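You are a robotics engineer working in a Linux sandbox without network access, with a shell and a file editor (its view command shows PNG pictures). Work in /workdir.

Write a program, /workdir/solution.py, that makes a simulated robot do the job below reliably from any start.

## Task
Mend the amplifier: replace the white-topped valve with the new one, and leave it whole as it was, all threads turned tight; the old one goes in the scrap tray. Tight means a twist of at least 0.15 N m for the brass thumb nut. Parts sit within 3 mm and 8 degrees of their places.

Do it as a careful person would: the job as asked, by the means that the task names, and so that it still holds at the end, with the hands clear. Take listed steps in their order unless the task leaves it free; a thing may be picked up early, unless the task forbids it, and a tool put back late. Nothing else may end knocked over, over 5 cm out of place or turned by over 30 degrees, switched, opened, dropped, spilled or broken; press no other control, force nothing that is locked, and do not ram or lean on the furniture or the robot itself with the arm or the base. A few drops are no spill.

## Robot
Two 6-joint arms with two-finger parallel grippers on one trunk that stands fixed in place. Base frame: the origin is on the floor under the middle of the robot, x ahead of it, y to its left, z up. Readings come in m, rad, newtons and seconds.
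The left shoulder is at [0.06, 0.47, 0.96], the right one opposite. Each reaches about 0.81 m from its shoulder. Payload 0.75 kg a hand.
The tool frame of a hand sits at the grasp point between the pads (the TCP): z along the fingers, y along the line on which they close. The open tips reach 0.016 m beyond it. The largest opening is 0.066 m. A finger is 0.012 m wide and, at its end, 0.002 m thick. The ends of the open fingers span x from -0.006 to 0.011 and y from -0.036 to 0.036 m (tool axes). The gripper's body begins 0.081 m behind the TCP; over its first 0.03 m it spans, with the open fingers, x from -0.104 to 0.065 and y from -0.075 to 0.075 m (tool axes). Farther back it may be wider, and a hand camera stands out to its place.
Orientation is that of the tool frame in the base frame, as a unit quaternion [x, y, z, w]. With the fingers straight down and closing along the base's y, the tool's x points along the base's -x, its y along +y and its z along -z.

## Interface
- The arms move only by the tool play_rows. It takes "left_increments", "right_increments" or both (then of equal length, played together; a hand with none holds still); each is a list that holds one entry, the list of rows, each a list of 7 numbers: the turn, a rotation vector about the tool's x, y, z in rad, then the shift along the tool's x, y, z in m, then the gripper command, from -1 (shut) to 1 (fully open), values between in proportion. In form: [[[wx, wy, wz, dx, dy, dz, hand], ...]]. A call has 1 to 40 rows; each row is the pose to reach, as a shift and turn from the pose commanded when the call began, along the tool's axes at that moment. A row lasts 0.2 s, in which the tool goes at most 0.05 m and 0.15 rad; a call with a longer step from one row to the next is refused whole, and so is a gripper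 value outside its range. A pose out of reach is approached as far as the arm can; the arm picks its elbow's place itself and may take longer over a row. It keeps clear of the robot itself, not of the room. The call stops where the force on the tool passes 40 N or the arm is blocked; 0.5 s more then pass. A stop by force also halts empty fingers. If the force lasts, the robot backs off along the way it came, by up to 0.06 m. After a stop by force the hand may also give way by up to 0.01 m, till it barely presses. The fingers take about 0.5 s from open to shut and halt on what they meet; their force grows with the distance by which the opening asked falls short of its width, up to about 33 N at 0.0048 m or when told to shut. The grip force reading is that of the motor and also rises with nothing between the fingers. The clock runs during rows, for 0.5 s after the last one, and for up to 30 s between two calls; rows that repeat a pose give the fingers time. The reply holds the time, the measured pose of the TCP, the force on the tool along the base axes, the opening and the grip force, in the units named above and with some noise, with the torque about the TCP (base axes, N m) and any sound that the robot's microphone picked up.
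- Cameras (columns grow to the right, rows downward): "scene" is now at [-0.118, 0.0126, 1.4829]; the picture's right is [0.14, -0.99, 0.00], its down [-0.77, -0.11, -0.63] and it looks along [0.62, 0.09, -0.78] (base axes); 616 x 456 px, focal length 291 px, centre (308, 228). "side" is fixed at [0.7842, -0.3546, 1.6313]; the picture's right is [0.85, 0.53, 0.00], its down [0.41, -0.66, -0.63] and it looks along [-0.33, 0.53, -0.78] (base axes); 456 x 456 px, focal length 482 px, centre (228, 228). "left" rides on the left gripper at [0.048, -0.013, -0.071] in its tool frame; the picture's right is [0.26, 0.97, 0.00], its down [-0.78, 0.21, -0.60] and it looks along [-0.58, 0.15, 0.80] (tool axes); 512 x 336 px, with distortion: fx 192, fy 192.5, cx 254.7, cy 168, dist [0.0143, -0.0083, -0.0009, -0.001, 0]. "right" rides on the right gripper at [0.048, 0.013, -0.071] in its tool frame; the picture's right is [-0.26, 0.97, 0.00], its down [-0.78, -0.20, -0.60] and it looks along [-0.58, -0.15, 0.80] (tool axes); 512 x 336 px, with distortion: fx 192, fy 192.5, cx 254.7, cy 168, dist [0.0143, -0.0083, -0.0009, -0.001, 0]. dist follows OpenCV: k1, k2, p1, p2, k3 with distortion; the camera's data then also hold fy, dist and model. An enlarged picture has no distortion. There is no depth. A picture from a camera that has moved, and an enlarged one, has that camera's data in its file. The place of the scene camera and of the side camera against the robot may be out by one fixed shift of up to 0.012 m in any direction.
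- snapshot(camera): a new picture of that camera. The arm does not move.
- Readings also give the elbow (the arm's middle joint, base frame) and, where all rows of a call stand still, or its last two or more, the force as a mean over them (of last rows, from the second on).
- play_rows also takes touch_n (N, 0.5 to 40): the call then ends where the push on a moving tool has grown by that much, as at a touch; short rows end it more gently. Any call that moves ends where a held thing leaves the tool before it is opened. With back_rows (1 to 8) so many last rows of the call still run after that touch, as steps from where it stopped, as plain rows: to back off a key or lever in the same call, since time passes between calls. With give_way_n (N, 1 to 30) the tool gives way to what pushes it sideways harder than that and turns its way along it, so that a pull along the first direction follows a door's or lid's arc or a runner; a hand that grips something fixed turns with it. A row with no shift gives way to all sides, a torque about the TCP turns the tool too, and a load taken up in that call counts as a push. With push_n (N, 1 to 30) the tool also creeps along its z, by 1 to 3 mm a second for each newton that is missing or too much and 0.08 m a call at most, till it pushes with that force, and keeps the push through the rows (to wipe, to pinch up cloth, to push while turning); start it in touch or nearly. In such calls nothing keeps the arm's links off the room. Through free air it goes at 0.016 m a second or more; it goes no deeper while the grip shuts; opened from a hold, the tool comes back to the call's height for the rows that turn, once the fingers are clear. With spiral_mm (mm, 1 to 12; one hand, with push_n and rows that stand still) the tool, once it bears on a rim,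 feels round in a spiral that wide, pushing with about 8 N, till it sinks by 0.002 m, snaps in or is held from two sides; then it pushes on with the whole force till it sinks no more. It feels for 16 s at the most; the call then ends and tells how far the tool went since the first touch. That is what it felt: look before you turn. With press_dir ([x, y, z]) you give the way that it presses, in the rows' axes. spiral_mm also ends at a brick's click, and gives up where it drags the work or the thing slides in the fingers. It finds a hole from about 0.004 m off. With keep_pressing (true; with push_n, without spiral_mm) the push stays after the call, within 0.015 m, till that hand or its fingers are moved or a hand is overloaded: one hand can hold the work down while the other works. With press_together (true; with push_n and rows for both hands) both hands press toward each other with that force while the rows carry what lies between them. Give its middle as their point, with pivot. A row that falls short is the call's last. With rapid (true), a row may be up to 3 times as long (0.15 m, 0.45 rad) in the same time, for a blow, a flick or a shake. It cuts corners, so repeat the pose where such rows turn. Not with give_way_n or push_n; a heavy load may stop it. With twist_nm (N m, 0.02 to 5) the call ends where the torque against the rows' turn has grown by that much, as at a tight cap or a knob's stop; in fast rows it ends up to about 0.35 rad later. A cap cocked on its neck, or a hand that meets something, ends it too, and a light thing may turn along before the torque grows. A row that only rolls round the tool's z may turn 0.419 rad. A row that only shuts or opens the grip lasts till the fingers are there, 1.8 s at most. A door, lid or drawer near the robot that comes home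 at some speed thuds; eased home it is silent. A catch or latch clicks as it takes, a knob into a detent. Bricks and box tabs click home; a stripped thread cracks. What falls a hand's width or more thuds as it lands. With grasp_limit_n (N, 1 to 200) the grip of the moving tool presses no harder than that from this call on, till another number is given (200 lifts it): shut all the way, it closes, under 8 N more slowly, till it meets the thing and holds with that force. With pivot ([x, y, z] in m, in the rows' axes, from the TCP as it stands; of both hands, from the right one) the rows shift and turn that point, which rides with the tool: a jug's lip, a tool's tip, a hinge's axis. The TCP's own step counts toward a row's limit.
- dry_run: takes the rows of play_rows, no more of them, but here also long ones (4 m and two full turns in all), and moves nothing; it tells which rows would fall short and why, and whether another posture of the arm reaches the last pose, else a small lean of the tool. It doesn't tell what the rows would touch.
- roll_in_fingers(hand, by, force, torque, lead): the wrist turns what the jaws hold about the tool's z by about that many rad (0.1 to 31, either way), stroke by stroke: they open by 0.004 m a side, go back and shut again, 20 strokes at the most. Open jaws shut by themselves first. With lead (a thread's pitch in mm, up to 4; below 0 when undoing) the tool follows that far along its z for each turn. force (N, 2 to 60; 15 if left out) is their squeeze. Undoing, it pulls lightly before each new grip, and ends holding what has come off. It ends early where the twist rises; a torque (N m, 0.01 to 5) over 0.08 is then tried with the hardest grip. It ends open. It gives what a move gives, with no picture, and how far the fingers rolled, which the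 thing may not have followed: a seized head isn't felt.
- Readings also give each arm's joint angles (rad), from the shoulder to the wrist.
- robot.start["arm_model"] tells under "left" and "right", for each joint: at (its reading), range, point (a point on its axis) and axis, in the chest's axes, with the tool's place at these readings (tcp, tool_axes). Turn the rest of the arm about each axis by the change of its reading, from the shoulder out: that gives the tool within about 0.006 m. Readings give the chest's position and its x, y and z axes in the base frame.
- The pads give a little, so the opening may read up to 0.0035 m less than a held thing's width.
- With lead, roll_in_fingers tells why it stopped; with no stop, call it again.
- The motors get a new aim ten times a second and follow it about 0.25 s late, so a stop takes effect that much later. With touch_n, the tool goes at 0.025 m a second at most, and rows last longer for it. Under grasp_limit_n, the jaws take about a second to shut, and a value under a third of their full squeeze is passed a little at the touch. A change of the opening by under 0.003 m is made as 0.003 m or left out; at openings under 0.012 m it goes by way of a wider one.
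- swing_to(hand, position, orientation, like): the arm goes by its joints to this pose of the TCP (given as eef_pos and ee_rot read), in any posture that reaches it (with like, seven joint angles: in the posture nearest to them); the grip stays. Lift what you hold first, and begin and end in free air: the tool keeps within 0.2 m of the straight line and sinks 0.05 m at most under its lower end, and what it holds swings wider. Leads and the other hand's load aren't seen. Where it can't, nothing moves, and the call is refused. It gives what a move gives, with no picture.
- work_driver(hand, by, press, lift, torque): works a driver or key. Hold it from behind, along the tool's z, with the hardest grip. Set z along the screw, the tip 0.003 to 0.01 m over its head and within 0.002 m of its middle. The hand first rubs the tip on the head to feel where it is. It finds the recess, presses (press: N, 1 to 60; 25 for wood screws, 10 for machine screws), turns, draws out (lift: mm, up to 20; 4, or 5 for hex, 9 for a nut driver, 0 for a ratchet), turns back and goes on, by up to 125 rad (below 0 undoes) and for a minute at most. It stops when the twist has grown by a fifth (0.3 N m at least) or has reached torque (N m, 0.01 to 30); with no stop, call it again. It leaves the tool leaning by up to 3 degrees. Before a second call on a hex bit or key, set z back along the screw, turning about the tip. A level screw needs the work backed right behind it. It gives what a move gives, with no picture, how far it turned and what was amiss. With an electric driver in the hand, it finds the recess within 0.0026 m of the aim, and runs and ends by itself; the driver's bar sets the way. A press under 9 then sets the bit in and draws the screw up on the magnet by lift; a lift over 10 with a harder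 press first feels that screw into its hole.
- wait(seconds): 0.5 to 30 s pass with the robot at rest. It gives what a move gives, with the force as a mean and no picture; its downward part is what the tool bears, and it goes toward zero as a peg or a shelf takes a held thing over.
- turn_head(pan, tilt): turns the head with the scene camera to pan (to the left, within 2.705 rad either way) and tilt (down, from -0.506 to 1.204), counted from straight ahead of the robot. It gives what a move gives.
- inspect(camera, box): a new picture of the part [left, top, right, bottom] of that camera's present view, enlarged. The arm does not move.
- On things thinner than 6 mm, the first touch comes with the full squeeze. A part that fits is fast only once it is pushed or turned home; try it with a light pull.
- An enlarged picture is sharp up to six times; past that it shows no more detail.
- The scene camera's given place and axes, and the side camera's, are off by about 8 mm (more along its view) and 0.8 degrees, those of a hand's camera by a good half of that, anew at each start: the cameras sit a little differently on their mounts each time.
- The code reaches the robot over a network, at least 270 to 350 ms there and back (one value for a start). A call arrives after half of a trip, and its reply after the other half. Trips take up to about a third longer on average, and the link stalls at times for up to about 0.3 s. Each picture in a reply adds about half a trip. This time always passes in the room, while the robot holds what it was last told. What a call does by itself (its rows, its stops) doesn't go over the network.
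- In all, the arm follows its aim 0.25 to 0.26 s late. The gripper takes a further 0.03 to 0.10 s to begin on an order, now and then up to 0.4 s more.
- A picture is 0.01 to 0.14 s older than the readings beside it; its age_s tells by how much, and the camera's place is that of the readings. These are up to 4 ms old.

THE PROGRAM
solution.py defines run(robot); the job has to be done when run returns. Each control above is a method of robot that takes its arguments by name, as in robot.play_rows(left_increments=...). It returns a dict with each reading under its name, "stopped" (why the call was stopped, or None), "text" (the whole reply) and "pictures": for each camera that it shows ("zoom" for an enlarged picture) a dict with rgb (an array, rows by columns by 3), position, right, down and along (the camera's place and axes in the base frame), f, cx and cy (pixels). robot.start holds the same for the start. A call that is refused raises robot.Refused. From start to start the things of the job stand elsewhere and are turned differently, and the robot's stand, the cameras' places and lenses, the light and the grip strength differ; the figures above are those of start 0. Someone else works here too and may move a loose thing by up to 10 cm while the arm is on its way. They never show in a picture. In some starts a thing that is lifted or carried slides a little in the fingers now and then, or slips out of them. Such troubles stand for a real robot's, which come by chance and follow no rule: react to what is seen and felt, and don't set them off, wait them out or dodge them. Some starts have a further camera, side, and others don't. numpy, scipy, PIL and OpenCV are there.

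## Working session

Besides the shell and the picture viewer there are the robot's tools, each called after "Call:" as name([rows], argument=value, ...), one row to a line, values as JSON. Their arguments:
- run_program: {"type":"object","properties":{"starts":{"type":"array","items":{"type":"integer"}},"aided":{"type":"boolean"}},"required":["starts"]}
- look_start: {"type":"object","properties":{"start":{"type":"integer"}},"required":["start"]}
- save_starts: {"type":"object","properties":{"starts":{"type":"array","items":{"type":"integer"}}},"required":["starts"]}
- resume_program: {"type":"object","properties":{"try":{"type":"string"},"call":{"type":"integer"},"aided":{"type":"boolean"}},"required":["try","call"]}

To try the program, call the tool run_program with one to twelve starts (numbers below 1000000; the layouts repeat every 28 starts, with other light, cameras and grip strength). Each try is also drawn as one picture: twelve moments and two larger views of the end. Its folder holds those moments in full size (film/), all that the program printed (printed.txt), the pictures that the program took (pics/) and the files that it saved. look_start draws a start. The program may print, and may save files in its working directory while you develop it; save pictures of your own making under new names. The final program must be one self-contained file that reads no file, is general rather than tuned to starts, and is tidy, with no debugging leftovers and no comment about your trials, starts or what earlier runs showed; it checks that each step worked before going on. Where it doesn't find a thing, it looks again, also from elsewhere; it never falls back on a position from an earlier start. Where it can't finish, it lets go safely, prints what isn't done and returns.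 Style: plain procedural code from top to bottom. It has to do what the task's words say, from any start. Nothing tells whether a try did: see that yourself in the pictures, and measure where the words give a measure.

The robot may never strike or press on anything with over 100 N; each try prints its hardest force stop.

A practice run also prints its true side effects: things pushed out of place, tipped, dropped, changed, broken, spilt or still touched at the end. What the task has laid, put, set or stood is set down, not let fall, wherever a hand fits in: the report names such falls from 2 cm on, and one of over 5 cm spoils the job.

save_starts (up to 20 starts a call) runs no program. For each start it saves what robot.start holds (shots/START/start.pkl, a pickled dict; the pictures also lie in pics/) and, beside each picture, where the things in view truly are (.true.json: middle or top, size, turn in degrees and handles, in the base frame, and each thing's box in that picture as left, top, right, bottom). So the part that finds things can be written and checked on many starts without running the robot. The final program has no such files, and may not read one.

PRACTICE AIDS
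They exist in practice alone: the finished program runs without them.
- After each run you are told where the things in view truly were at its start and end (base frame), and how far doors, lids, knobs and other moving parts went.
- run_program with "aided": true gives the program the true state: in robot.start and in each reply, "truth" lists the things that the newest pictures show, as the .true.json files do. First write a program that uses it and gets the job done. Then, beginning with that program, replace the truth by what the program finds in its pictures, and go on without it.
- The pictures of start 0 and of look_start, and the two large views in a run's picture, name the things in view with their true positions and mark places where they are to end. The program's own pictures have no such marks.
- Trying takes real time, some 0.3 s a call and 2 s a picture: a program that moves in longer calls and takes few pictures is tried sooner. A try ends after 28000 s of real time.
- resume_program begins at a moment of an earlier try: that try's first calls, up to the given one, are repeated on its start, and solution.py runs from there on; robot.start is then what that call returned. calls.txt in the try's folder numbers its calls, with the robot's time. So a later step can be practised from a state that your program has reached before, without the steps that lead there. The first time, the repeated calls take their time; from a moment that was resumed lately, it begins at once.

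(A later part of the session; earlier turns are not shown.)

```bash
cd /workdir && cat src/f_valves.py src/g_run.py; cat build.py; cat dev.py; cat lg.sh
```

```text
# ---------------------------------------------------------------- the valves

def seat(side, height=0.0):
    """The pose of a valve that stands that high over its seat, with its y along the fingers' closing line."""
    return on_amplifier(0, side * SOCKET_Y, VALVE_SEAT + height) @ spin(-np.pi / 2)


def top_grip():
    """The left hand reaching down over a valve's top, in the valve's frame."""
    axes = rotation((0, -TOP_GRIP_LEAN, 0)) @ DOWN
    return frame((0, 0, 0.053) - axes @ (0.0035, 0, FINGER_TIP), axes)


def cross_grip(station=0.036, slant=0.0):
    """The right hand across a valve, in the valve's frame; a positive slant turns the top away from the wrist."""
    axes = rotation((0, np.pi / 2 - slant, 0))
    return frame((0, 0, station) - axes @ (0.0035, 0, 0.0055), axes)


def valve_grips(arm, valve, misses):
    pose = squared(valve["pose"], np.cross(valve["pose"][:3, 2], -UP))
    upright = pose[2, 2] > 0.7
    stations = np.roll([0.036, 0.02, 0.05, 0.066], -misses)
    options = []
    for rank, station in enumerate(stations):
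        for slant in np.radians(np.arange(-45, 46, 7.5)):
            for about in np.radians(np.arange(-180, 180, 20) if upright else np.arange(-40, 41, 5)):
                for askew in (0, -0.14, 0.14):
                    grip = pose @ spin(about) @ cross_grip(station, slant) @ spin(askew)
                    cost = 0.4 * rank + abs(slant) + (slant < -0.2) + 3 * abs(askew) + 3 * abs(grip[2, 1])
                    if grip[2, 2] < -0.6 and (askew == 0 or grip[:3, 0] @ outward(arm, grip[:3, 3]) > 0.7):
                        options.append((cost, grip))
    return options


def suits_handover(held):
    """Whether a valve in the right hand offers its top to the left one."""
    station = (np.array([0.0035, 0, 0.0055]) - held[:3, 3]) @ held[:3, 2]
    return -0.22 < held[2, 2] < 0.65 and held[0, 2] < 0 and station < 0.045


def lying(point, yaw, slant=0.0, about=0.0):
    """A valve lying with its middle at a point and its top toward yaw."""
    return frame(point) @ spin(yaw) @ frame(axes=rotation((0, np.pi / 2 + slant, 0))) @ spin(about) @ frame((0, 0, -0.047))


def lay_aside(arm):
    """Lays the held valve on a free spot near the right arm."""
    options = []
    for x, y in ((0.0, -0.36), (0.06, -0.34), (0.0, -0.2)):
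        point = on_amplifier(x, y, VALVE_RADIUS + (BOARD_TOP if y > -0.28 else 0))[:3, 3]
        if world["tray"]["lost"] or norm(world["tray"]["pose"][:3, 3] - point) > 0.115:
            options += [(abs(np.sin(yaw)), lying(point, yaw) @ inv(arm["held"])) for yaw in np.radians(np.arange(0, 360, 20))]
    set_down(arm, choose(arm, options, 0.046), 0.014)


def hand_over(giver, taker):
    """Passes a valve between the hands, which meet in a V over the right end of the board."""
    valve, outward_lean = giver["thing"], rotation((0, -0.3, 0))
    place = on_amplifier(0.03, -0.19, 0.19) @ frame(axes=outward_lean @ rotation((-np.pi / 4, 0, 0))) @ frame((0, 0, -0.05))
    places = {"left": place, "right": place @ spin(np.pi / 2)}
    grip = top_grip() if taker is world["left"] else cross_grip()
    stand_by(taker)
    travel(giver, places[giver["name"]] @ inv(giver["held"]))
    measure_hold(giver)
    open_hand(taker, 0.05)
    valve["pose"] = true_pose(giver) @ giver["held"]
    for distance in (0.065, 0.045, 0.015):
        valve["pose"] = squared(valve["pose"], places[taker["name"]][:3, 1])
        move(taker, backed(valve["pose"] @ grip, distance), 0.025, 0.003, 0.003)
        if sight(taker, valve) is None:
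            raise Trouble(f"the {taker['name']} hand does not see the valve that it is to take")
    move(taker, squared(valve["pose"], places[taker["name"]][:3, 1]) @ grip, 0.01, 0.001)
    if not take_hold(taker, valve, FIRM_GRIP):
        raise Trouble(f"the {taker['name']} hand missed the valve")
    open_hand(giver, 0.048)
    move(giver, backed(true_pose(giver), 0.06), 0.015)
    stand_by(giver)
    measure_hold(taker)


def white_topped_side(arm):
    """Which of the two valves has the white top."""
    approach(arm, seat(0, 0.04) @ top_grip(), (0, 0, BAR_TOP - 0.03))
    camera = photograph(arm, seat(0, VALVE_LENGTH)[:3, 3], 400)
    keep(camera, 'tops')  #DEV
    shades = {side: whiteness(camera, seat(side)) for side in (-1, 1)}
    log('tops', shades)  #DEV
    side = max(shades, key=shades.get)
    if shades[side] < 1.3 * shades[-side]:
        raise Trouble("neither valve has a clearly white top")
    return side


def pull_old_valve(arm, side):
    valve = world["old valve"]
    open_hand(arm, 0.046)
    approach(arm, seat(side, 0.025) @ top_grip(), (0, side * SOCKET_Y, SOCKET_TOP))
    move(arm, seat(side, 0.02) @ top_grip(), 0.01, 0.002)
    sighted_place(arm, (0, side * SOCKET_Y, SOCKET_TOP))
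    move(arm, seat(side) @ top_grip(), 0.01, 0.001)
    valve.update(pose=seat(side), lost=False)
    if not take_hold(arm, valve, FIRM_GRIP):
        raise Trouble("the old valve was not gripped")
    world["valves"].discard(side)
    nudge(arm, 0.028 * UP)
    measure_hold(arm)


def lay_in_tray(arm):
    tray = world["tray"]
    for _ in range(6):
        if tray["lost"]:
            find(arm, tray)
        floor = tray["pose"] @ frame((0, 0, VALVE_RADIUS - TRAY_DEPTH))
        options = [(2 * abs(slant) + abs(about), floor @ lying((0, 0, 0), yaw, slant, about) @ inv(arm["held"]))
                   for yaw in (0, np.pi) for slant in (0, -0.08, 0.08, -0.16, 0.16) for about in np.arange(-0.3, 0.31, 0.05)]
        options = [(cost + 0.1 * pose[:3, 0] @ outward(arm, pose[:3, 3]), pose) for cost, pose in options]
        goal = choose(arm, options, 0.04)
        travel(arm, within_reach(arm, raised(goal, 0.06)))
        goal = inv(tray["pose"]) @ goal @ arm["held"]
        shift = sight(arm, tray)
        if shift is not None and shift < 0.015:
            measure_hold(arm)
            set_down(arm, tray["pose"] @ goal @ inv(arm["held"]), 0.01)
            return
    raise Trouble("the tray does not stay in sight")


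def scrap_old_valve():
    left, right, valve = world["left"], world["right"], world["old valve"]
    if world["tray"]["pose"] is None:
        find(right, world["tray"])
    if len(world["valves"]) == 2:
        stand_by(right)
        world["side"] = white_topped_side(left)
        pull_old_valve(left, world["side"])
        checkpoint('pulled')  #DEV
    if left["thing"]:
        hand_over(left, right)
        checkpoint('oldright')  #DEV
    pick_up(right, valve, valve_grips, FIRM_GRIP)
    lay_in_tray(right)
    move(right, within_reach(right, raised(true_pose(right), 0.04)))
    open_hand(right, 0.066)
    if sight(right, valve) is None or sight(right, world["tray"]) is None:
        raise Trouble("the old valve is not seen in the tray")
    place = apply(inv(world["tray"]["pose"]) @ valve["pose"], valve["middle"])
    log('in tray', np.round(place * 1e3))  #DEV
    if abs(place[0]) > 0.03 or abs(place[1]) > 0.03 or place[2] > 0.003:
        raise Trouble("the old valve does not lie in the tray")


def valve_height(arm, side):
    """How far the held valve stands over its seat, from new looks at both."""
    sighted_place(arm, (0, side * SOCKET_Y, SOCKET_TOP))
    measure_hold(arm)
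    log('valve at', np.round(difference(true_pose(arm) @ arm['held'], seat(side)) * [1e3, 1e3, 1e3, 57, 57, 57], 1), tr('valve'))  #DEV
    side_view(side)  #DEV
    return (true_pose(arm) @ arm["held"])[2, 3] - seat(side)[2, 3]


def plug_in(arm, side):
    """Lowers the spigot onto the socket's hole; where it stops on the rim it is lifted and tried a little aside."""
    above = SOCKET_TOP - VALVE_SEAT + 0.003
    approach(arm, seat(side, above) @ inv(arm["held"]), (0, side * SOCKET_Y, SOCKET_TOP))
    for x, y in ((0, 0), (0, 0), (0, 1), (0, -1), (1, 0), (-1, 0), (1, 1), (-1, -1), (1, -1), (-1, 1)):
        aside = frame((0.0012 * x, 0.0012 * y, 0))
        move(arm, seat(side, above + 0.004) @ inv(arm["held"]), 0.005, 0.001)
        valve_height(arm, side)
        move(arm, aside @ seat(side, above) @ inv(arm["held"]), 0.005, 0.0004)
        advance(arm, -0.013 * UP, 0.002)
        height = valve_height(arm, side)
        if height < 0.0095:
            advance(arm, -(height + 0.004) * UP, 0.002)
            if valve_height(arm, side) < 0.002:
                return
        nudge(arm, (above + 0.002 - height) * UP)
    raise Trouble("the new valve does not go into its socket")


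def fit_new_valve():
    left, right, valve, side = world["left"], world["right"], world["new valve"], world["side"]
    if not left["thing"]:
        stand_by(left)
        pick_up(right, valve, valve_grips, FIRM_GRIP)
        checkpoint('newright')  #DEV
        if not suits_handover(right["held"]):
            lay_aside(right)
            pick_up(right, valve, valve_grips, FIRM_GRIP)
        if not suits_handover(right["held"]):
            raise Trouble("the new valve sits badly in the right hand")
        hand_over(right, left)
        checkpoint('newleft')  #DEV
    plug_in(left, side)
    let_go(left, back=0.045)
    world["valves"].add(side)


# ---------------------------------------------------------------- the job

def get_ready():
    left, right = world["left"], world["right"]
    move(right, reaching(right, (0.3, -0.3, 1.1), 0))
    move(left, reaching(left, (0.36, 0.12, 1.11), 0))
    for arm in (left, right):
        calibrate_camera(arm)
    find_amplifier(left)
    stand_by(left)
    for y in (-0.22, -0.1):
        move(right, reaching(right, on_amplifier(-0.1, y, 0.3)[:3, 3], 0))
        if not sight_amplifier(right, photograph(right), 40):
            raise Trouble("the right hand does not see the amplifier")
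    stand_by(right)


def free_hands():
    """Opens each empty hand and draws it back from whatever it is near."""
    for arm in (world["left"], world["right"]):
        if not arm["thing"] and true_pose(arm)[2, 3] < TRAVEL_HEIGHT + 0.05:
            open_hand(arm, 0.046)
            move(arm, backed(true_pose(arm), 0.045), 0.015)


def work(robot, steps):
    for name, step, *arguments in steps:
        for _ in range(ATTEMPTS):
            try:
                log('STEP', name)  #DEV
                step(*arguments)
                checkpoint(name.replace(' ', '_'))  #DEV
                break
            except (Trouble, robot.Refused) as trouble:
                print(f"{name}: {trouble}")
                log('TROUBLE', trouble)  #DEV
                free_hands()
        else:
            print("not done:", name)
            return False
    return True


STEPS = [("get ready", get_ready),
         ("take off the left nut", take_off_nut, 1),
         ("take off the right nut", take_off_nut, -1),
         ("take off the bar", take_off_bar),
         ("scrap the old valve", scrap_old_valve),
         ("fit the new valve", fit_new_valve),
         ("put on the bar", put_on_bar),
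         ("put on the right nut", put_on_nut, -1),
         ("put on the left nut", put_on_nut, 1)]


def run(robot):
    set_up(robot)
    list_things()
    world['scene0'] = robot.start['pictures']['scene']  #DEV
    work(robot, STEPS)
import sys,glob,re
src=''.join(open(f).read() for f in sorted(glob.glob('/workdir/src/*.py')))
WRAP='''
_run = run
def run(robot):
    import traceback
    try: _run(Counted(robot))
    except Exception: log('CRASH', traceback.format_exc()[-900:]); print('crash')
'''
if sys.argv[1]=='final':
    src=''.join(l for l in src.splitlines(True) if not l.rstrip().endswith('#DEV'))
    open('/workdir/solution.py','w').write(src.rstrip()+'\n')
else:
    dev=open('/workdir/dev.py').read()
    open('/workdir/devlib.py','w').write(src+dev)
    if sys.argv[1]!='lib': open('/workdir/solution.py','w').write(src+dev+(open(sys.argv[1]).read() if sys.argv[1]!='dev' else '')+WRAP)
# undefined-name check
import builtins,symtable
code=open('/workdir/devlib.py' if sys.argv[1]=='lib' else '/workdir/solution.py').read()
top=symtable.symtable(code,'s','exec'); known={s.get_name() for s in top.get_symbols() if s.is_assigned() or s.is_imported() or s.is_namespace()}|set(dir(builtins))
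def walk(t):
    for s in t.get_symbols():
        if s.is_referenced() and s.is_global() and s.get_name() not in known: print('UNDEFINED',s.get_name(),'in',t.get_name())
    for c in t.get_children(): walk(c)
walk(top)


# ======================= dev harness
import pickle, os
np.set_printoptions(precision=4, suppress=True, linewidth=200)
DEV = {'seen': set(), 'n': 0, 'shots': 0, 'truth': {}, 'show': True}
def log(*a): print(f"[{DEV['n']} t{world['reply']['clock']:.0f}]", *a, file=open('log.txt', 'a'))
def said(arm, stop):
    t = ' | '.join(l for l in world['reply']['text'].split('\n') if l and not l.startswith(('left_', 'right_', 'chest', 'head', 'clock', 'left joints', 'right joints', 'Played', 'played')))
    if t.strip() and t not in DEV.setdefault('seen', set()) or stop: log('SAID', arm['name'], stop, '::', t[:400])
    if not stop and 'sound' not in t.lower(): DEV['seen'].add(t)
def truth(r):
    DEV['last'] = r.get('truth', [])
    for t in r.get('truth', []): DEV['truth'][t['name']] = [u for u in r['truth'] if u['name'] == t['name']]
def tr(*names):
    return [(t['name'][:6], t.get('centre'), t.get('yaw'), t.get('tilt')) for t in DEV.get('last', []) if t['name'] in names]
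def state(arm, tag=''):
    p = inv(world['amplifier']) @ true_pose(arm)
    log(tag, arm['name'][0], 'p', np.round(p[:3, 3] * 1e3, 1), 'q6 %.2f' % read_joints(arm)[5], 'lead', np.round((joints_for(arm, arm['aim'], read_joints(arm)) - read_joints(arm)) * 1e3).astype(int), 'F', reading(arm, 'force'), 'T', reading(arm, 'torque'), 'w', reading(arm, 'width'), reading(arm, 'finger_force'))
def overlay(camera, pose, model, s=1.5):
    im = cv2.resize((255 * (camera['image'][..., ::-1] / 255) ** .8).astype(np.uint8), None, fx=s, fy=s, interpolation=cv2.INTER_CUBIC)
    P, n, c, w = outline(camera, pose, model)
    if len(P):
        uv = project(camera, P); off, w = find_edges(camera, uv, n, c, 2)
        for q, o, a in zip(uv, off, w):
            cv2.circle(im, tuple(np.round(((q + .5) * s - .5) * 16).astype(int).tolist()), 14, (0, 255, 0) if abs(o) < 1 and a > .3 else (255, 0, 255), -1, cv2.LINE_AA, 4)
    return im
def show(cameras, pose, model, quality):
    if not DEV['show']: return
    for camera in cameras:
        im = overlay(camera, pose, model); cv2.putText(im, 'q%.2f' % quality, (5, im.shape[0] - 8), 0, .6, (0, 255, 255), 2)
        DEV['shots'] += 1; cv2.imwrite(f"f{DEV['n']:04d}_{DEV['shots']:03d}.jpg", im, [1, 88])
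def keep(camera, tag, **more):
    pickle.dump(dict(camera=dict(camera, image=camera['image'].astype(np.uint8)), amplifier=world.get('amplifier'), truth=DEV.get('last'), **more), open(f"k{DEV['n']:04d}_{tag}.pkl", 'wb'))
def checkpoint(name):
    pickle.dump(({k: v for k, v in world.items() if k != 'robot'}, DEV['n']), open(f'cp_{name}.pkl', 'wb')); log('CHECKPOINT', name)
def restore(robot, path):
    w, DEV['n'] = pickle.load(open(path, 'rb')); world.update(w); world['robot'] = robot
class Counted:
    def __init__(s, r): s.r = r; s.start = r.start; s.Refused = r.Refused
    def __getattr__(s, k):
        f = getattr(s.r, k)
        def g(**kw):
            out = f(**kw); DEV['n'] += 1; return out
        return g

def side_view(side):
    st = world['robot'].start['pictures']['scene'] if 'scene0' not in world else world['scene0']
    cam = {'pose': picture_pose(st), 'f': st['f'], 'centre': np.array([st['cx'], st['cy']])}
    u, v = project(cam, seat(side, 0.04)[:3, 3])
    p = world['robot'].inspect(camera='scene', box=[int(u - 30), int(v - 26), int(u + 30), int(v + 19)])['pictures']['zoom']
    cv2.imwrite(f"s{DEV['n']:04d}.jpg", p['rgb'][..., ::-1])
#!/bin/bash
grep -v "fingers\|candidate\|gripped\|] move \|surprise\|left the tool" $1/log.txt | sed 's/np.float64//g; s/  */ /g' | cut -c1-${2:-170} | awk '/ amp /{a=a" "$NF; next} {if(a!=""){print "   amp"a; a=""} print} END{if(a!="")print "   amp"a}'
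```

```bash
cd /workdir && ls runs | tail -8; for s in 22 2; do echo == $s; ./lg.sh runs/028_start$s 150 | grep -v CHECKPOINT | head -120; done
```

```text
027_start26
027_start4
027_start6
027_start7
028_start0
028_start2
028_start22
028_start6
== 22
[0 t0] STEP get ready
   amp 0.6
[11 t15] TROUBLE the right hand does not see the amplifier
[11 t15] STEP get ready
   amp 0.6
[22 t30] TROUBLE the right hand does not see the amplifier
== 2
[0 t0] STEP get ready
   amp 0.6
[11 t15] TROUBLE the right hand does not see the amplifier
[11 t15] STEP get ready
   amp 0.64 0.91
[23 t36] STEP take off the left nut
   amp 0.93 0.94
[60 t122] comes along? 24.0 0.0
[68 t141] comes along? 21.0 0.0229
[70 t143] hold nut 0.54 [ 0.5 0.2 0.5 -0.4 -0.1 0.2] at [1.3 0.1 6.6] [ 0. -0.011 -1. ]
[70 t143] chose 2.44 lean 1.0 crowding 0.0122
[80 t160] lags 0.4 0.1 0.2 0.3 2.3 4.6 [-1.7, 0.9, 14.8]
[82 t164] STEP take off the right nut
   amp 0.86 0.82
[201 t440] comes along? 19.0 0.0
[208 t457] comes along? 19.0 0.0
[216 t475] comes along? 23.0 0.0003
[223 t493] comes along? 20.0 0.0
[231 t511] comes along? 22.0 0.0229
[233 t513] hold nut 0.58 [ 0.5 -0.1 0. -0.1 -0. 0.2] at [0.9 0.1 6.7] [-0.404 -0.01 -0.915]
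[233 t513] chose 0.92 lean 24.0 crowding 0.0008
[242 t528] lags -0.7 -1.0 0.5 1.2 3.2 [-3.4, 2.2, 10.1]
[244 t531] STEP take off the bar
   amp 0.95 0.95
[252 t544] took bar 0.0368
[254 t546] hold bar 0.95 [ 0. 0.5 0.3 -0.1 0.3 0.1] at [ 4.4 -0.2 8.2] [ 0.001 -0.01 -1. ]
[263 t562] lags 0.1 -0.6 -0.2 0.9 2.6 [-4.9, 1.4, 7.7]
[265 t566] STEP scrap the old valve
[271 t574] checked tray 0.94 [ 0.455 -0.082 0.82 ]
   amp 0.86 0.86
[277 t585] tops {-1: np.float32(1.0074493), 1: np.float32(0.39684165)}
   amp 0.91 0.91 0.8
[286 t598] took old valve 0.0278
[287 t600] SAID left None :: heard: pop
[288 t600] hold old valve 0.95 [ 3.9 -0.9 -1.4 -0.2 -1.1 -0.1] at [16.3 -0.1 65.8] [-0.153 -0.004 -0.988]
[292 t608] hold old valve 0.9 [ 0.4 -0. 0.6 0.1 0.3 0.2] at [16.9 -0.2 66.3] [-0.158 -0.003 -0.987]
[297 t618] sight old valve 0.63 [-2. -0.3 -9. -4.8 -0.4 -3.3]
[299 t620] sight old valve 0.61 [1.5 2.3 1. 2.6 0.2 0.5]
[301 t623] sight old valve 0.66 [ 0.7 1.3 -1.1 -2.6 -0.1 -2.5]
[303 t627] took old valve 0.0278
[307 t634] hold old valve 0.68 [-0.9 -0.4 -1.4 -0.4 -6.2 0. ] at [39.1 0. 9.2] [-0.994 0.006 -0.106]
[307 t634] chose 0.07 lean 5.0 crowding 0.0
[311 t644] sight tray 0.6 [-5.4 1.9 -2.1 0.7 1.4 0.8]
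[312 t644] hold old valve 0.6 [ 0.3 0. -0.9 0. 1.3 -0.2] at [39.5 -0.2 7.1] [-0.997 0.01 -0.082]
[317 t652] lags 2.2 4.3 6.8 [7.8, 7.9, 14.7]
[322 t658] sight old valve 0.62 [ 0.7 -5.2 -4.3 -1.4 0.6 1.1]
[323 t658] sight tray 0.86 [ 0.4 1.3 4.5 -0.4 0.4 -0.2]
[323 t658] in tray [ 6. 1. -12.]
[323 t658] STEP fit the new valve
[328 t667] checked new valve 0.84 [ 0.666 -0.136 0.799]
[328 t667] whiteness 0.21
[328 t667] chose 2.35 lean 35.0 crowding 0.0025
[332 t678] sight new valve 0.37 [-7.6 1.4 6.1 4. 2.3 3.3]
[337 t687] checked new valve 0.75 [ 0.668 -0.134 0.795]
[337 t687] whiteness 0.31
[337 t687] chose 3.27 lean 35.0 crowding 0.0066
[341 t699] sight new valve 0.36 [-7.9 2.4 8. 3.4 4. 4.7]
[346 t708] checked new valve 0.79 [ 0.668 -0.134 0.794]
[346 t708] whiteness 0.31
[346 t708] chose 3.43 lean 35.0 crowding 0.0074
[350 t719] sight new valve 0.38 [ -7.2 4.7 4.9 -9.3 -7.2 -10.9]
[355 t728] checked new valve 0.78 [ 0.668 -0.134 0.794]
[355 t728] whiteness 0.31
[355 t728] chose 3.35 lean 35.0 crowding 0.007
[359 t741] sight new valve 0.39 [-8.1 3.3 6.9 5.1 4.1 4.2]
[364 t750] checked new valve 0.73 [ 0.668 -0.134 0.794]
[364 t750] whiteness 0.29
[364 t750] chose 3.33 lean 35.0 crowding 0.0069
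[368 t762] sight new valve 0.42 [ -6.9 3.2 5.5 -9.6 -8.6 -10.7]
[373 t771] checked new valve 0.72 [ 0.668 -0.134 0.794]
[373 t771] whiteness 0.3
[373 t771] chose 3.38 lean 35.0 crowding 0.0071
[377 t783] sight new valve 0.39 [-8.7 2.5 7.7 5.4 3.3 4.5]
[382 t792] checked new valve 0.79 [ 0.668 -0.134 0.795]
[382 t792] whiteness 0.29
[382 t792] chose 3.32 lean 35.0 crowding 0.0068
[386 t804] sight new valve 0.4 [ -7.1 2.9 5.5 -9.7 -7.3 -11.1]
[391 t813] checked new valve 0.76 [ 0.668 -0.134 0.795]
[391 t813] whiteness 0.27
[391 t813] chose 3.32 lean 35.0 crowding 0.0068
[395 t824] sight new valve 0.39 [-7.9 4.9 5.7 6.1 4.4 5.8]
[395 t824] TROUBLE the new valve could not be picked up
[397 t828] STEP fit the new valve
[402 t837] checked new valve 0.78 [ 0.668 -0.134 0.795]
[402 t837] whiteness 0.3
[402 t837] chose 3.3 lean 35.0 crowding 0.0067
[406 t848] sight new valve 0.4 [ -7.3 2.8 5.4 -9.8 -7.6 -11.2]
[411 t857] checked new valve 0.75 [ 0.668 -0.134 0.794]
[411 t857] whiteness 0.32
[411 t857] chose 3.36 lean 35.0 crowding 0.007
[415 t869] sight new valve 0.39 [-8. 6.6 4.1 7.4 5.8 5.5]
[420 t878] checked new valve 0.78 [ 0.668 -0.134 0.795]
[420 t878] whiteness 0.3
[420 t878] chose 3.29 lean 35.0 crowding 0.0067
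[424 t890] sight new valve 0.38 [-8.1 5.8 4.4 7.9 5. 6. ]
[429 t899] checked new valve 0.76 [ 0.668 -0.134 0.794]
[429 t899] whiteness 0.31
[429 t899] chose 3.49 lean 35.0 crowding 0.0076
[433 t912] sight new valve 0.38 [-8.1 3.5 7. 5.5 3.4 5.7]
[438 t921] checked new valve 0.74 [ 0.668 -0.133 0.794]
[438 t921] whiteness 0.29
[438 t921] chose 3.38 lean 35.0 crowding 0.007
[442 t933] sight new valve 0.39 [ -7.3 3.2 4.7 -10. -7.7 -10.8]
[447 t942] checked new valve 0.72 [ 0.668 -0.134 0.794]
[447 t942] whiteness 0.29
[447 t942] chose 3.5 lean 35.0 crowding 0.0076
[451 t954] sight new valve 0.39 [ -7.4 3.4 5.2 -9.8 -8. -11.2]
[456 t963] checked new valve 0.76 [ 0.668 -0.134 0.794]
[456 t963] whiteness 0.3
[456 t963] chose 3.34 lean 35.0 crowding 0.0069
[460 t975] sight new valve 0.37 [ -7.2 3.7 5.2 -9.9 -6.4 -11.2]
[465 t984] checked new valve 0.75 [ 0.668 -0.134 0.795]
[465 t984] whiteness 0.3
[465 t984] chose 3.3 lean 35.0 crowding 0.0067
[469 t996] sight new valve 0.39 [-8.2 5.7 4.4 7.4 5.3 5.4]
[469 t996] TROUBLE the new valve could not be picked up
```

```bash
cd /workdir && cat mont.py kv.py; ls runs/028_start2 | grep -v "^k\|^cp" | awk 'NR%4==0' | tr '\n' ' ' | cut -c1-1500; ls runs/028_start22
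```

```text
import sys,cv2,numpy as np
def mont(files,cols,out,scale=1.0,labels=None):
    ims=[cv2.imread(f) if isinstance(f,str) else f for f in files]
    ims=[cv2.resize(i,None,fx=scale,fy=scale,interpolation=cv2.INTER_AREA if scale<1 else cv2.INTER_CUBIC) for i in ims]
    h=max(i.shape[0] for i in ims);w=max(i.shape[1] for i in ims)
    rows=(len(ims)+cols-1)//cols
    M=np.zeros((rows*h,cols*w,3),np.uint8)
    for k,i in enumerate(ims):
        r,c=divmod(k,cols)
        M[r*h:r*h+i.shape[0],c*w:c*w+i.shape[1]]=i
        l=labels[k] if labels else (files[k].split('/')[-1] if isinstance(files[k],str) else str(k))
        cv2.putText(M,str(l),(c*w+3,r*h+14),0,0.5,(0,0,0),3);cv2.putText(M,str(l),(c*w+3,r*h+14),0,0.5,(0,255,255),1)
    cv2.imwrite(out,M)
if __name__=='__main__':
    mont(sys.argv[4:],int(sys.argv[2]),sys.argv[1],float(sys.argv[3]))
import pickle,sys,glob,cv2,numpy as np
from mont import mont
def img(f): return (255*(pickle.load(open(f,'rb'))['camera']['image'][...,::-1]/255.)**.8).astype(np.uint8)
if __name__=='__main__':
    fs=[f for g in sys.argv[3:] for f in sorted(glob.glob(g))]
    mont([img(f) for f in fs],int(sys.argv[1]),'v/a.png',float(sys.argv[2]),[f[5:-4] for f in fs])
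f0022_003.jpg f0085_007.jpg f0250_011.jpg f0274_015.jpg f0284_019.jpg f0299_023.jpg f0312_027.jpg f0328_031.jpg f0341_035.jpg f0355_039.jpg f0364_043.jpg f0377_047.jpg f0391_051.jpg f0402_055.jpg f0415_059.jpg f0429_063.jpg f0438_067.jpg f0451_071.jpg f0465_075.jpg film.png solution.py 
calls.txt
f0011_001.jpg
f0022_002.jpg
film
film.png
k0011_amp.pkl
k0022_amp.pkl
log.txt
pics
printed.txt
solution.py
```

```bash
cd /workdir && python3 mont.py v/a.png 3 0.66 runs/028_start22/f0011_001.jpg runs/028_start2/f0011_001.jpg runs/028_start2/f0021* runs/028_start2/f0328_03* runs/028_start2/f0332* runs/028_start2/f0341* runs/028_start2/f0299* runs/028_start2/f0311* 2>&1; ls runs/028_start2/f03[0-4]*
```

```text
[ WARN:0@0.018] global loadsave.cpp:275 findDecoder imread_('runs/028_start2/f0021*'): can't open/read file: check file path/integrity
Traceback (most recent call last):
  File "/workdir/mont.py", line 15, in <module>
    mont(sys.argv[4:],int(sys.argv[2]),sys.argv[1],float(sys.argv[3]))
    ~~~~^^^^^^^^^^^^^^^^^^^^^^^^^^^^^^^^^^^^^^^^^^^^^^^^^^^^^^^^^^^^^^
  File "/workdir/mont.py", line 4, in mont
    ims=[cv2.resize(i,None,fx=scale,fy=scale,interpolation=cv2.INTER_AREA if scale<1 else cv2.INTER_CUBIC) for i in ims]
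         ~~~~~~~~~~^^^^^^^^^^^^^^^^^^^^^^^^^^^^^^^^^^^^^^^^^^^^^^^^^^^^^^^^^^^^^^^^^^^^^^^^^^^^^^^^^^^^^^^
cv2.error: OpenCV(4.12.0) /io/opencv/modules/imgproc/src/resize.cpp:4208: error: (-215:Assertion failed) !ssize.empty() in function 'resize'

runs/028_start2/f0301_024.jpg
runs/028_start2/f0307_025.jpg
runs/028_start2/f0311_026.jpg
runs/028_start2/f0312_027.jpg
runs/028_start2/f0322_028.jpg
runs/028_start2/f0323_029.jpg
runs/028_start2/f0328_030.jpg
runs/028_start2/f0328_031.jpg
runs/028_start2/f0332_032.jpg
runs/028_start2/f0337_033.jpg
runs/028_start2/f0337_034.jpg
runs/028_start2/f0341_035.jpg
runs/028_start2/f0346_036.jpg
runs/028_start2/f0346_037.jpg
```

View /workdir/v/a.png

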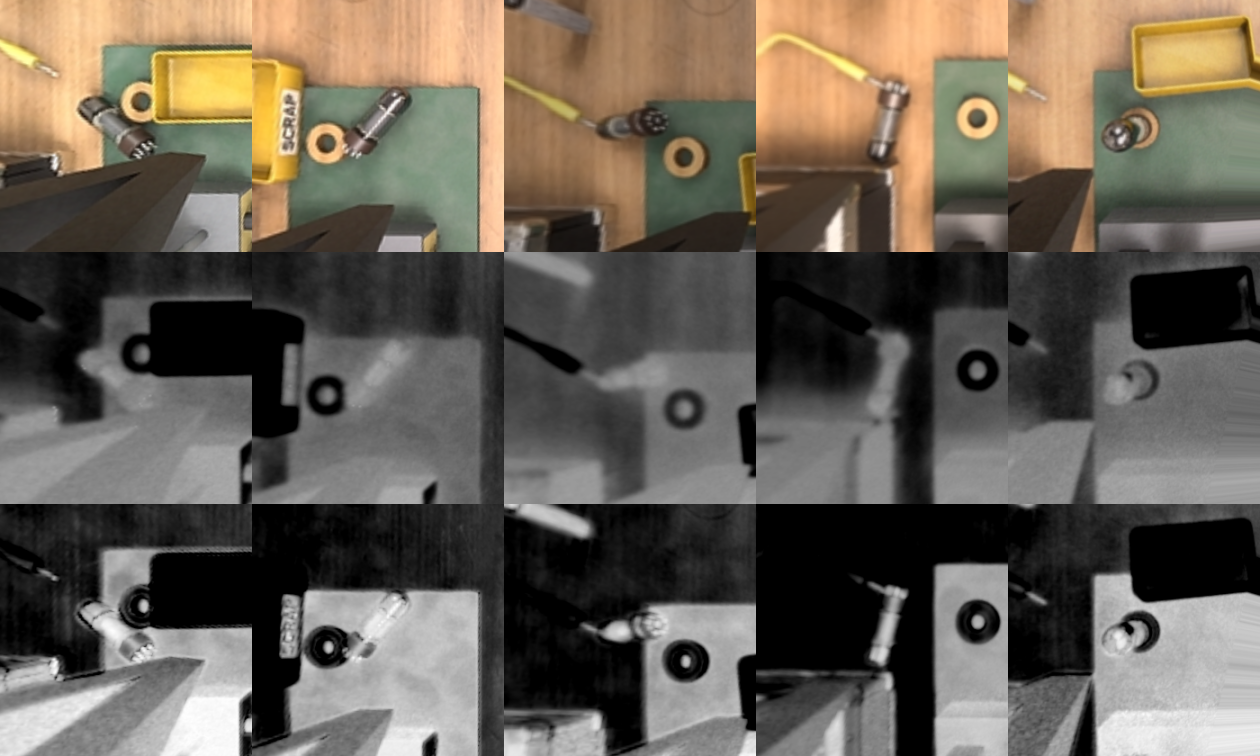

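```bash
cd /workdir && python3 mont.py v/a.png 3 0.6 runs/028_start22/f0011_001.jpg runs/028_start2/f0011_001.jpg runs/028_start2/f0022_002.jpg runs/028_start2/f0328_031.jpg runs/028_start2/f0332* runs/028_start2/f0341* runs/028_start2/f0299* runs/028_start2/f0311* runs/028_start2/f0312*; python3 -c "
import cv2;print(cv2.imread('/workdir/v/a.png').shape)"
```

```text
(756, 1260, 3)[ WARN:0@0.019] global loadsave.cpp:275 findDecoder imread_('runs/028_start2/f0022_002.jpg'): can't open/read file: check file path/integrity
Traceback (most recent call last):
  File "/workdir/mont.py", line 15, in <module>
    mont(sys.argv[4:],int(sys.argv[2]),sys.argv[1],float(sys.argv[3]))
    ~~~~^^^^^^^^^^^^^^^^^^^^^^^^^^^^^^^^^^^^^^^^^^^^^^^^^^^^^^^^^^^^^^
  File "/workdir/mont.py", line 4, in mont
    ims=[cv2.resize(i,None,fx=scale,fy=scale,interpolation=cv2.INTER_AREA if scale<1 else cv2.INTER_CUBIC) for i in ims]
         ~~~~~~~~~~^^^^^^^^^^^^^^^^^^^^^^^^^^^^^^^^^^^^^^^^^^^^^^^^^^^^^^^^^^^^^^^^^^^^^^^^^^^^^^^^^^^^^^^
cv2.error: OpenCV(4.12.0) /io/opencv/modules/imgproc/src/resize.cpp:4208: error: (-215:Assertion failed) !ssize.empty() in function 'resize'
```

View /workdir/v/a.png

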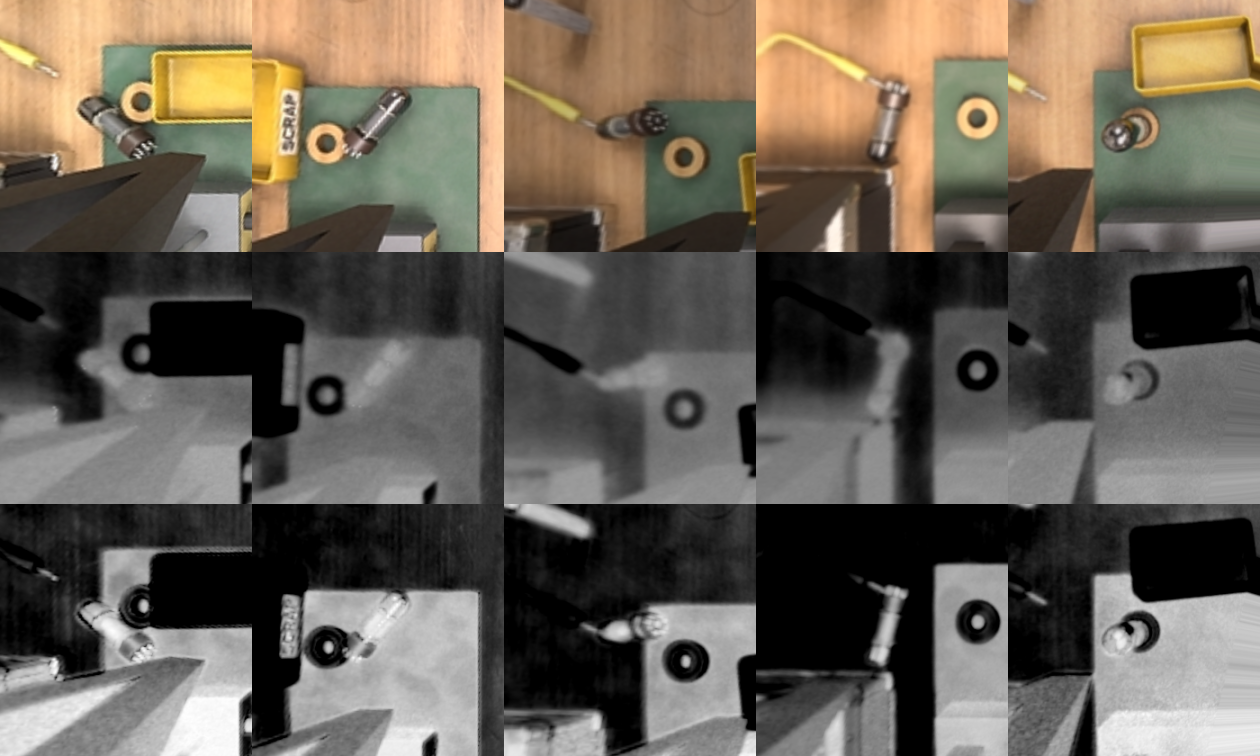

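```bash
cd /workdir && python3 mont.py v/a.png 3 0.6 runs/028_start22/f0011* runs/028_start2/f0011* runs/028_start2/f0022* runs/028_start2/f0328_031.jpg runs/028_start2/f0332* runs/028_start2/f0341* runs/028_start2/f0299* runs/028_start2/f0311* runs/028_start2/f0312* && python3 -c "
import cv2;print(cv2.imread('/workdir/v/a.png').shape)"
```

```text
(900, 1383, 3)
```

View /workdir/v/a.png

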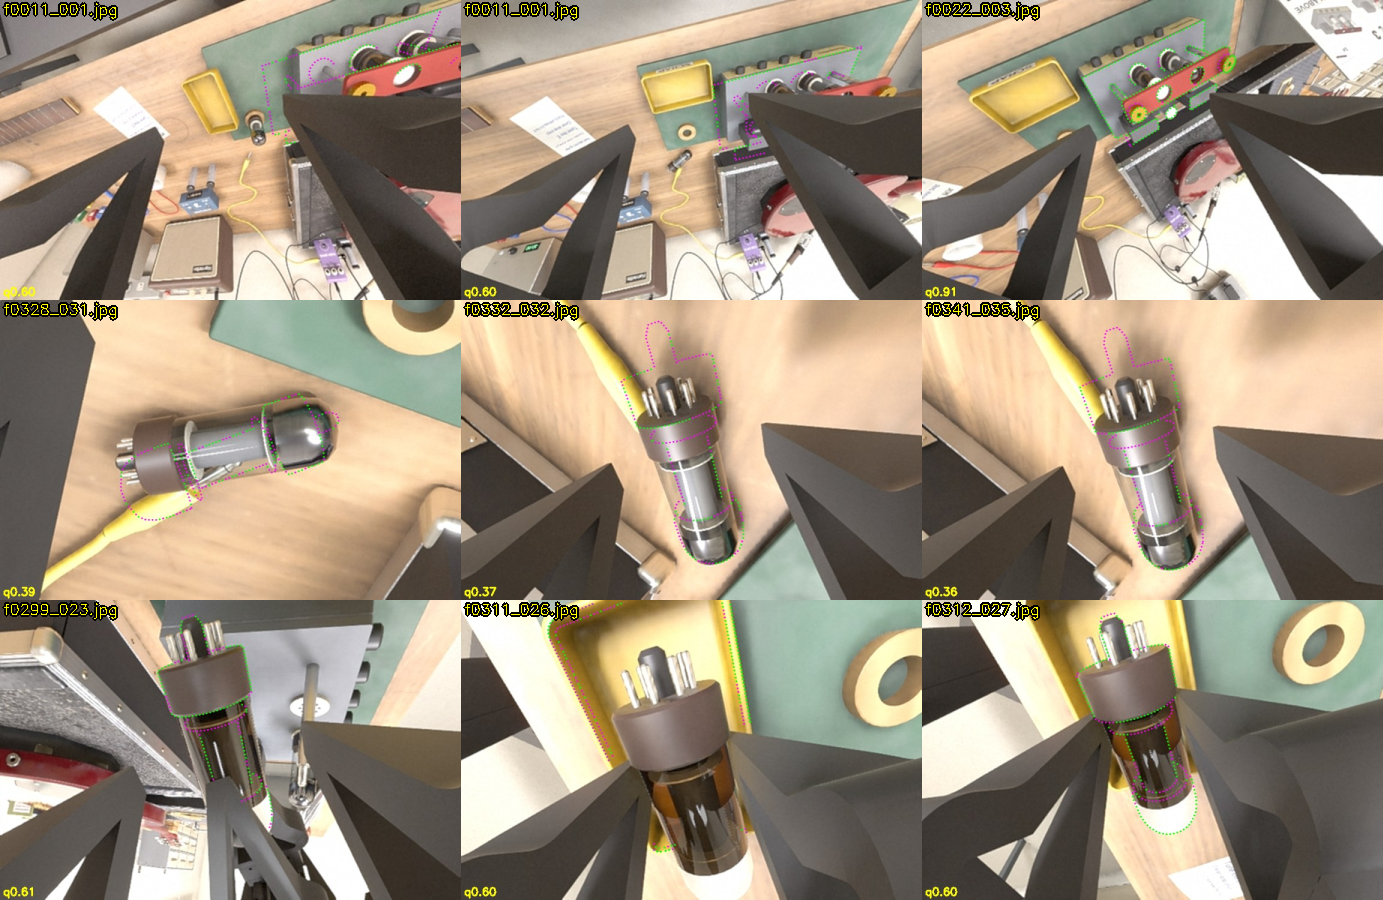

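```bash
cd /workdir && for s in 6; do echo == $s; ./lg.sh runs/028_start$s 140 | grep -v CHECKPOINT | grep -v "^   amp" | head -90; done; echo == 0;  ./lg.sh runs/028_start0 140 | grep -v CHECKPOINT | head -75
```

```text
== 6
[0 t0] STEP get ready
[16 t22] STEP take off the left nut
[53 t106] comes along? 23.0 0.0
[60 t123] comes along? 22.0 0.0227
[62 t124] hold nut 0.6 [-0.5 0.4 1. 0.2 0.1 -0.2] at [0. 0.2 7.4] [ 0.001 -0.002 -1. ]
[62 t124] chose 1.91 lean 0.0 crowding 0.0095
[71 t140] lags -0.5 0.1 0.2 1.6 3.8 [1.7, -0.8, 15.7]
[73 t143] STEP take off the right nut
[192 t412] comes along? 17.0 0.0
[201 t431] comes along? 19.0 0.0005
[208 t448] comes along? 19.0 0.0
[215 t465] comes along? 16.0 0.0003
[222 t482] comes along? 21.0 0.023
[224 t483] hold nut 0.56 [ 0.7 -0.6 0.4 -0.1 0.2 -0.2] at [1.5 0.1 8.2] [-0.484 0.001 -0.875]
[224 t483] chose 0.5 lean 29.0 crowding 0.0
[232 t496] lags -1.7 -2.3 -1.1 1.1 [-3.9, 2.9, 9.3]
[234 t499] STEP take off the bar
[243 t512] took bar 0.0367
[245 t515] hold bar 0.89 [ 1. -0.2 0.5 0.1 -0.1 0.2] at [ 4.2 -0.1 8.6] [ 0. 0.002 -1. ]
[254 t530] lags 0.4 0.4 0.6 3.0 5.3 [0.4, 1.4, 13.8]
[256 t533] STEP scrap the old valve
[262 t541] checked tray 0.81 [ 0.351 -0.168 0.824]
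[268 t552] tops {-1: np.float32(0.80837053), 1: np.float32(0.35505953)}
[280 t567] took old valve 0.028
[281 t570] SAID left None :: heard: pop
[282 t570] hold old valve 0.93 [ 3.2 -1. -1.8 -0.1 -0.8 -0.5] at [16.1 -0.5 66.6] [-0.16 0.005 -0.987]
[286 t578] hold old valve 0.83 [ 0. -0. -0.1 -0.1 0.1 -0.3] at [16.2 -0.5 66.5] [-0.161 0.004 -0.987]
[290 t585] sight old valve 0.58 [ 4. -4.9 -4.2 -5.3 0.9 -2.8]
[290 t585] TROUBLE the right hand does not see the valve that it is to take
[292 t589] STEP scrap the old valve
[295 t595] hold old valve 0.83 [ 0. 0. -0. -0.1 0. -0.4] at [16.2 -0.5 66.5] [-0.161 0.003 -0.987]
[299 t602] sight old valve 0.59 [ 4.5 -6.8 4.9 -0.8 -1.5 -2. ]
[301 t604] sight old valve 0.59 [ 0.3 -0.5 -1. -3.7 -0.9 -1.9]
[303 t607] sight old valve 0.6 [0.1 2.4 1.2 2.8 0.8 1.4]
[305 t611] took old valve 0.0295
[309 t617] hold old valve 0.55 [-0.7 -0.7 -1.9 0.1 -2. 1.9] at [38. 1.1 5.2] [-0.999 -0.032 -0.044]
[309 t617] chose 0.12 lean 7.0 crowding 0.0
[313 t628] sight tray 0.67 [ 0. -3. -3.2 8.9 -2.7 -0.2]
[314 t628] hold old valve 0.63 [ 0. 0.1 0.2 -0.5 0.1 -0.2] at [38.1 1.1 5.3] [-0.999 -0.029 -0.042]
[320 t637] lags -0.3 -0.8 0.7 3.0 [-4.9, -5.7, 9.1]
[325 t643] sight old valve 0.6 [5.3 0.5 0.1 1.5 0.7 1.2]
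[326 t643] sight tray 0.74 [ 0.6 0.2 -0.3 0.6 2.5 0. ]
[326 t643] in tray [ 4. 4. -9.]
[326 t643] STEP fit the new valve
[331 t651] checked new valve 0.22 [ 0.369 -0.111 0.801]
[332 t651] checked new valve 0.17 [ 0.465 -0.177 0.803]
[333 t651] checked new valve 0.29 [ 0.354 -0.117 0.809]
[334 t651] checked new valve 0.3 [ 0.552 -0.12 0.841]
[335 t651] checked new valve 0.6 [ 0.443 -0.187 0.872]
[336 t651] checked new valve 0.17 [ 0.4 -0.113 0.84 ]
[339 t665] checked new valve 0.35 [ 0.354 -0.118 0.813]
[340 t665] checked new valve 0.32 [ 0.369 -0.141 0.808]
[341 t665] checked new valve 0.18 [ 0.484 -0.18 0.806]
[342 t665] checked new valve 0.25 [ 0.277 -0.034 0.845]
[343 t665] checked new valve 0.39 [ 0.36 -0.176 0.851]
[344 t665] checked new valve 0.19 [ 0.469 -0.09 0.845]
[347 t680] checked new valve 0.12 [ 0.464 -0.177 0.807]
[348 t680] checked new valve 0.3 [ 0.622 -0.344 0.802]
[349 t680] checked new valve 0.37 [ 0.633 -0.027 0.796]
[350 t680] checked new valve 0.4 [ 0.617 -0.06 0.844]
[351 t680] checked new valve 0.31 [ 0.557 -0.12 0.836]
[352 t680] checked new valve 0.19 [ 0.607 -0.113 0.849]
[355 t695] checked new valve 0.22 [ 0.331 -0.205 0.803]
[356 t695] checked new valve 0.27 [ 0.369 -0.213 0.794]
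[357 t695] checked new valve 0.16 [ 0.327 -0.545 0.798]
[358 t695] checked new valve 0.28 [ 0.315 -0.252 0.835]
[359 t695] checked new valve 0.2 [ 0.345 -0.255 0.842]
[360 t695] checked new valve 0.22 [ 0.359 -0.257 0.846]
[363 t711] checked new valve 0.64 [0.285 0.018 0.801]
[364 t711] checked new valve 0.3 [0.322 0.061 0.806]
[365 t711] checked new valve 0.23 [0.282 0.035 0.805]
[366 t711] checked new valve 0.39 [ 0.273 -0.015 0.836]
[367 t711] checked new valve 0.3 [0.309 0.045 0.831]
[368 t711] checked new valve 0.22 [ 0.264 -0.022 0.843]
[369 t711] checked new valve 0.9 [0.38 0.067 0.888]
[369 t711] whiteness 0.31
[369 t711] chose 5.87 lean 46.0 crowding 0.0197
[373 t733] sight new valve 0.87 [ 1.2 2.2 -4.8 -1.5 -0.8 1.8]
[381 t743] sight new valve 0.72 [ 0.9 -0.2 -0.6 0.3 2.7 2.8]
[389 t753] lags (no touch) -2.6 -2.3 -2.7 -2.2 -2.6
[390 t755] took new valve 0.0305
[392 t757] hold new valve 0.77 [-0.8 0.5 1. 0.5 -0.8 -0.5] at [26.9 -0.3 29.5] [-0.697 0.007 -0.717]
[392 t757] chose 2.59 lean 46.0 crowding 0.0129
[393 t759] TROUBLE a pose is beyond the right arm's joints
[393 t759] STEP fit the new valve
[393 t759] chose 2.59 lean 46.0 crowding 0.0129
[393 t759] TROUBLE a pose is beyond the right arm's joints
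== 0
[0 t0] STEP get ready
   amp 0.89 0.92
[14 t22] STEP take off the left nut
   amp 0.92 0.91
[51 t111] comes along? 20.0 0.0
[58 t129] comes along? 21.0 0.0228
[60 t130] hold nut 0.67 [ 0.2 -0. 0.8 -0.5 0.1 0.4] at [0.1 0.2 7.4] [-0. -0.01 -1. ]
[60 t130] chose 2.01 lean 1.0 crowding 0.01
[70 t149] lags 0.0 -0.3 -0.5 0.2 2.4 4.5 [-3.0, 0.5, 18.2]
[72 t152] STEP take off the right nut
   amp 0.89 0.88
[126 t275] comes along? 16.0 0.0009
[133 t292] comes along? 22.0 0.0
[146 t318] comes along? 20.0 0.0
[153 t336] comes along? 18.0 0.0
[160 t352] comes along? 19.0 0.023
[162 t354] hold nut 0.57 [-0.3 0.3 0.7 -0.1 0.1 -0.1] at [2.1 0.2 7.6] [-0.138 0.006 -0.99 ]
[162 t354] chose 4.57 lean 8.0 crowding 0.0229
[169 t366] lags 0.1 1.6 3.8 [-1.6, 1.9, 14.9]
[171 t369] STEP take off the bar
   amp 0.93 0.9
[179 t383] took bar 0.0367
[181 t385] hold bar 0.83 [ 0.4 -0.5 0.4 -0.1 0. -0.1] at [ 4.7 -0.1 9.3] [ 0. -0.003 -1. ]
[189 t400] lags 0.1 -0.9 1.2 3.5 [-9.3, 3.7, 11.4]
[191 t403] STEP scrap the old valve
[197 t411] checked tray 0.65 [ 0.4 -0.064 0.827]
   amp 0.89 0.86
[203 t423] tops {-1: np.float32(1.0479072), 1: np.float32(0.36246875)}
   amp 0.89 0.88 0.87
[215 t440] took old valve 0.0279
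[216 t443] SAID left None :: heard: pop
[217 t443] hold old valve 0.89 [ 1.9 -0.4 -1.5 -0. -1.6 -0.2] at [12.4 -0.4 67.3] [-0.143 -0. -0.99 ]
[221 t451] hold old valve 0.87 [-0.1 0. 0.4 0. 0.1 -0.1] at [12.4 -0.4 67.7] [-0.146 0.001 -0.989]
[225 t459] sight old valve 0.63 [ 1.8 -4.2 0.6 -0.6 0.8 -1.7]
[228 t463] sight old valve 0.61 [-0. -0.4 -0.8 0.1 0.3 0.2]
[230 t465] sight old valve 0.58 [-0.3 -0.3 -1. 0.8 0. 0.8]
[230 t465] TROUBLE the right hand does not see the valve that it is to take
[232 t469] STEP scrap the old valve
[235 t475] hold old valve 0.85 [ 0.1 -0. -0.2 -0. -0. -0. ] at [12.5 -0.4 67.5] [-0.145 -0. -0.989]
[239 t484] sight old valve 0.58 [ 2.9 -4.4 6. -1.2 1.5 -0.9]
[243 t488] sight old valve 0.6 [ 0. 1. 0.8 -0.6 0.8 1.3]
[246 t492] sight old valve 0.64 [ 0.5 1.1 -0.4 -0.4 -0.2 -0.9]
[249 t498] took old valve 0.0287
[253 t504] hold old valve 0.59 [-0.5 -0.4 -2.9 -0.2 -1.8 1.6] at [39. 0.6 4.9] [-0.999 -0.029 -0.038]
[253 t504] chose 0.08 lean 1.0 crowding 0.0
[257 t515] sight tray 0.57 [ 0.6 -1.1 -1.5 3. -3.2 -0.5]
[258 t515] hold old valve 0.58 [ 0.2 -0. -0.1 -0.3 -0. 0.1] at [39.2 0.6 4.9] [-0.999 -0.031 -0.038]
[264 t524] lags -0.6 0.3 2.0 4.3 [-0.1, -1.5, 10.1]
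[269 t530] sight old valve 0.72 [-3.7 -0.2 -1.1 1.9 1. 0.8]
[270 t530] sight tray 0.72 [ 0.7 -2.8 -0.7 0.9 3.1 0.1]
[270 t530] in tray [ 1. 3. -9.]
[270 t530] STEP fit the new valve
[275 t540] checked new valve 0.82 [ 0.559 -0.111 0.815]
[275 t540] whiteness 0.21
[275 t540] chose 1.92 lean 22.0 crowding 0.0
[279 t554] sight new valve 0.74 [ 3.6 -3.3 -3.5 -0.4 0.8 0.1]
[283 t560] sight new valve 0.75 [ 0.3 -0.3 -0.4 0.5 -2.5 0.4]
[290 t570] lags (no touch) -1.0 -1.1 -1.2 -1.5 -0.9
[291 t572] took new valve 0.0296
[293 t573] hold new valve 0.71 [ 1.6 -0.1 -0.7 0.1 0. 2.1] at [36.2 -2.2 18.6] [-0.918 0.093 -0.385]
[293 t573] chose 0.0 lean 23.0 crowding 0.0
[301 t592] lags -0.1 -0.9 0.3 2.5 [-1.9, -2.3, 9.1]
[303 t596] chose 0.0 lean 1.0 crowding 0.0
[308 t604] sight new valve 0.79 [-1.4 -0.7 0.7 -3.8 0.3 -1.8]
[313 t610] sight new valve 0.72 [-0.1 -0.6 -0.3 2.4 0. -0.1]
[321 t622] lags (no touch) 2.1 2.1 1.8 1.6 2.0
[322 t624] took new valve 0.0272
[324 t625] hold new valve 0.79 [-1. -0.3 -0.1 0.7 -0. 0.4] at [40.4 0.3 7.7] [-1. -0.005 0.002]
[328 t634] hold new valve 0.74 [-0.1 0. 0.3 -0.3 -0.5 0.1] at [40.3 0.4 8.4] [-1. -0.006 -0.007]
[331 t640] sight new valve 0.87 [-3.9 4.2 -3.3 -1. -0.1 0.8]
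[334 t644] sight new valve 0.88 [-0. -0.4 -0.9 -0.3 0.5 0.6]
[336 t646] sight new valve 0.79 [ 0.3 -0.2 -0.9 -0. -0.1 0. ]
[344 t658] took new valve 0.0275
[348 t666] hold new valve 0.82 [ 0.2 0.6 1.3 -2.2 0. 0.4] at [14. 2.1 68.6] [-0.175 -0.039 -0.984]
   amp 0.84 0.88 0.82
```

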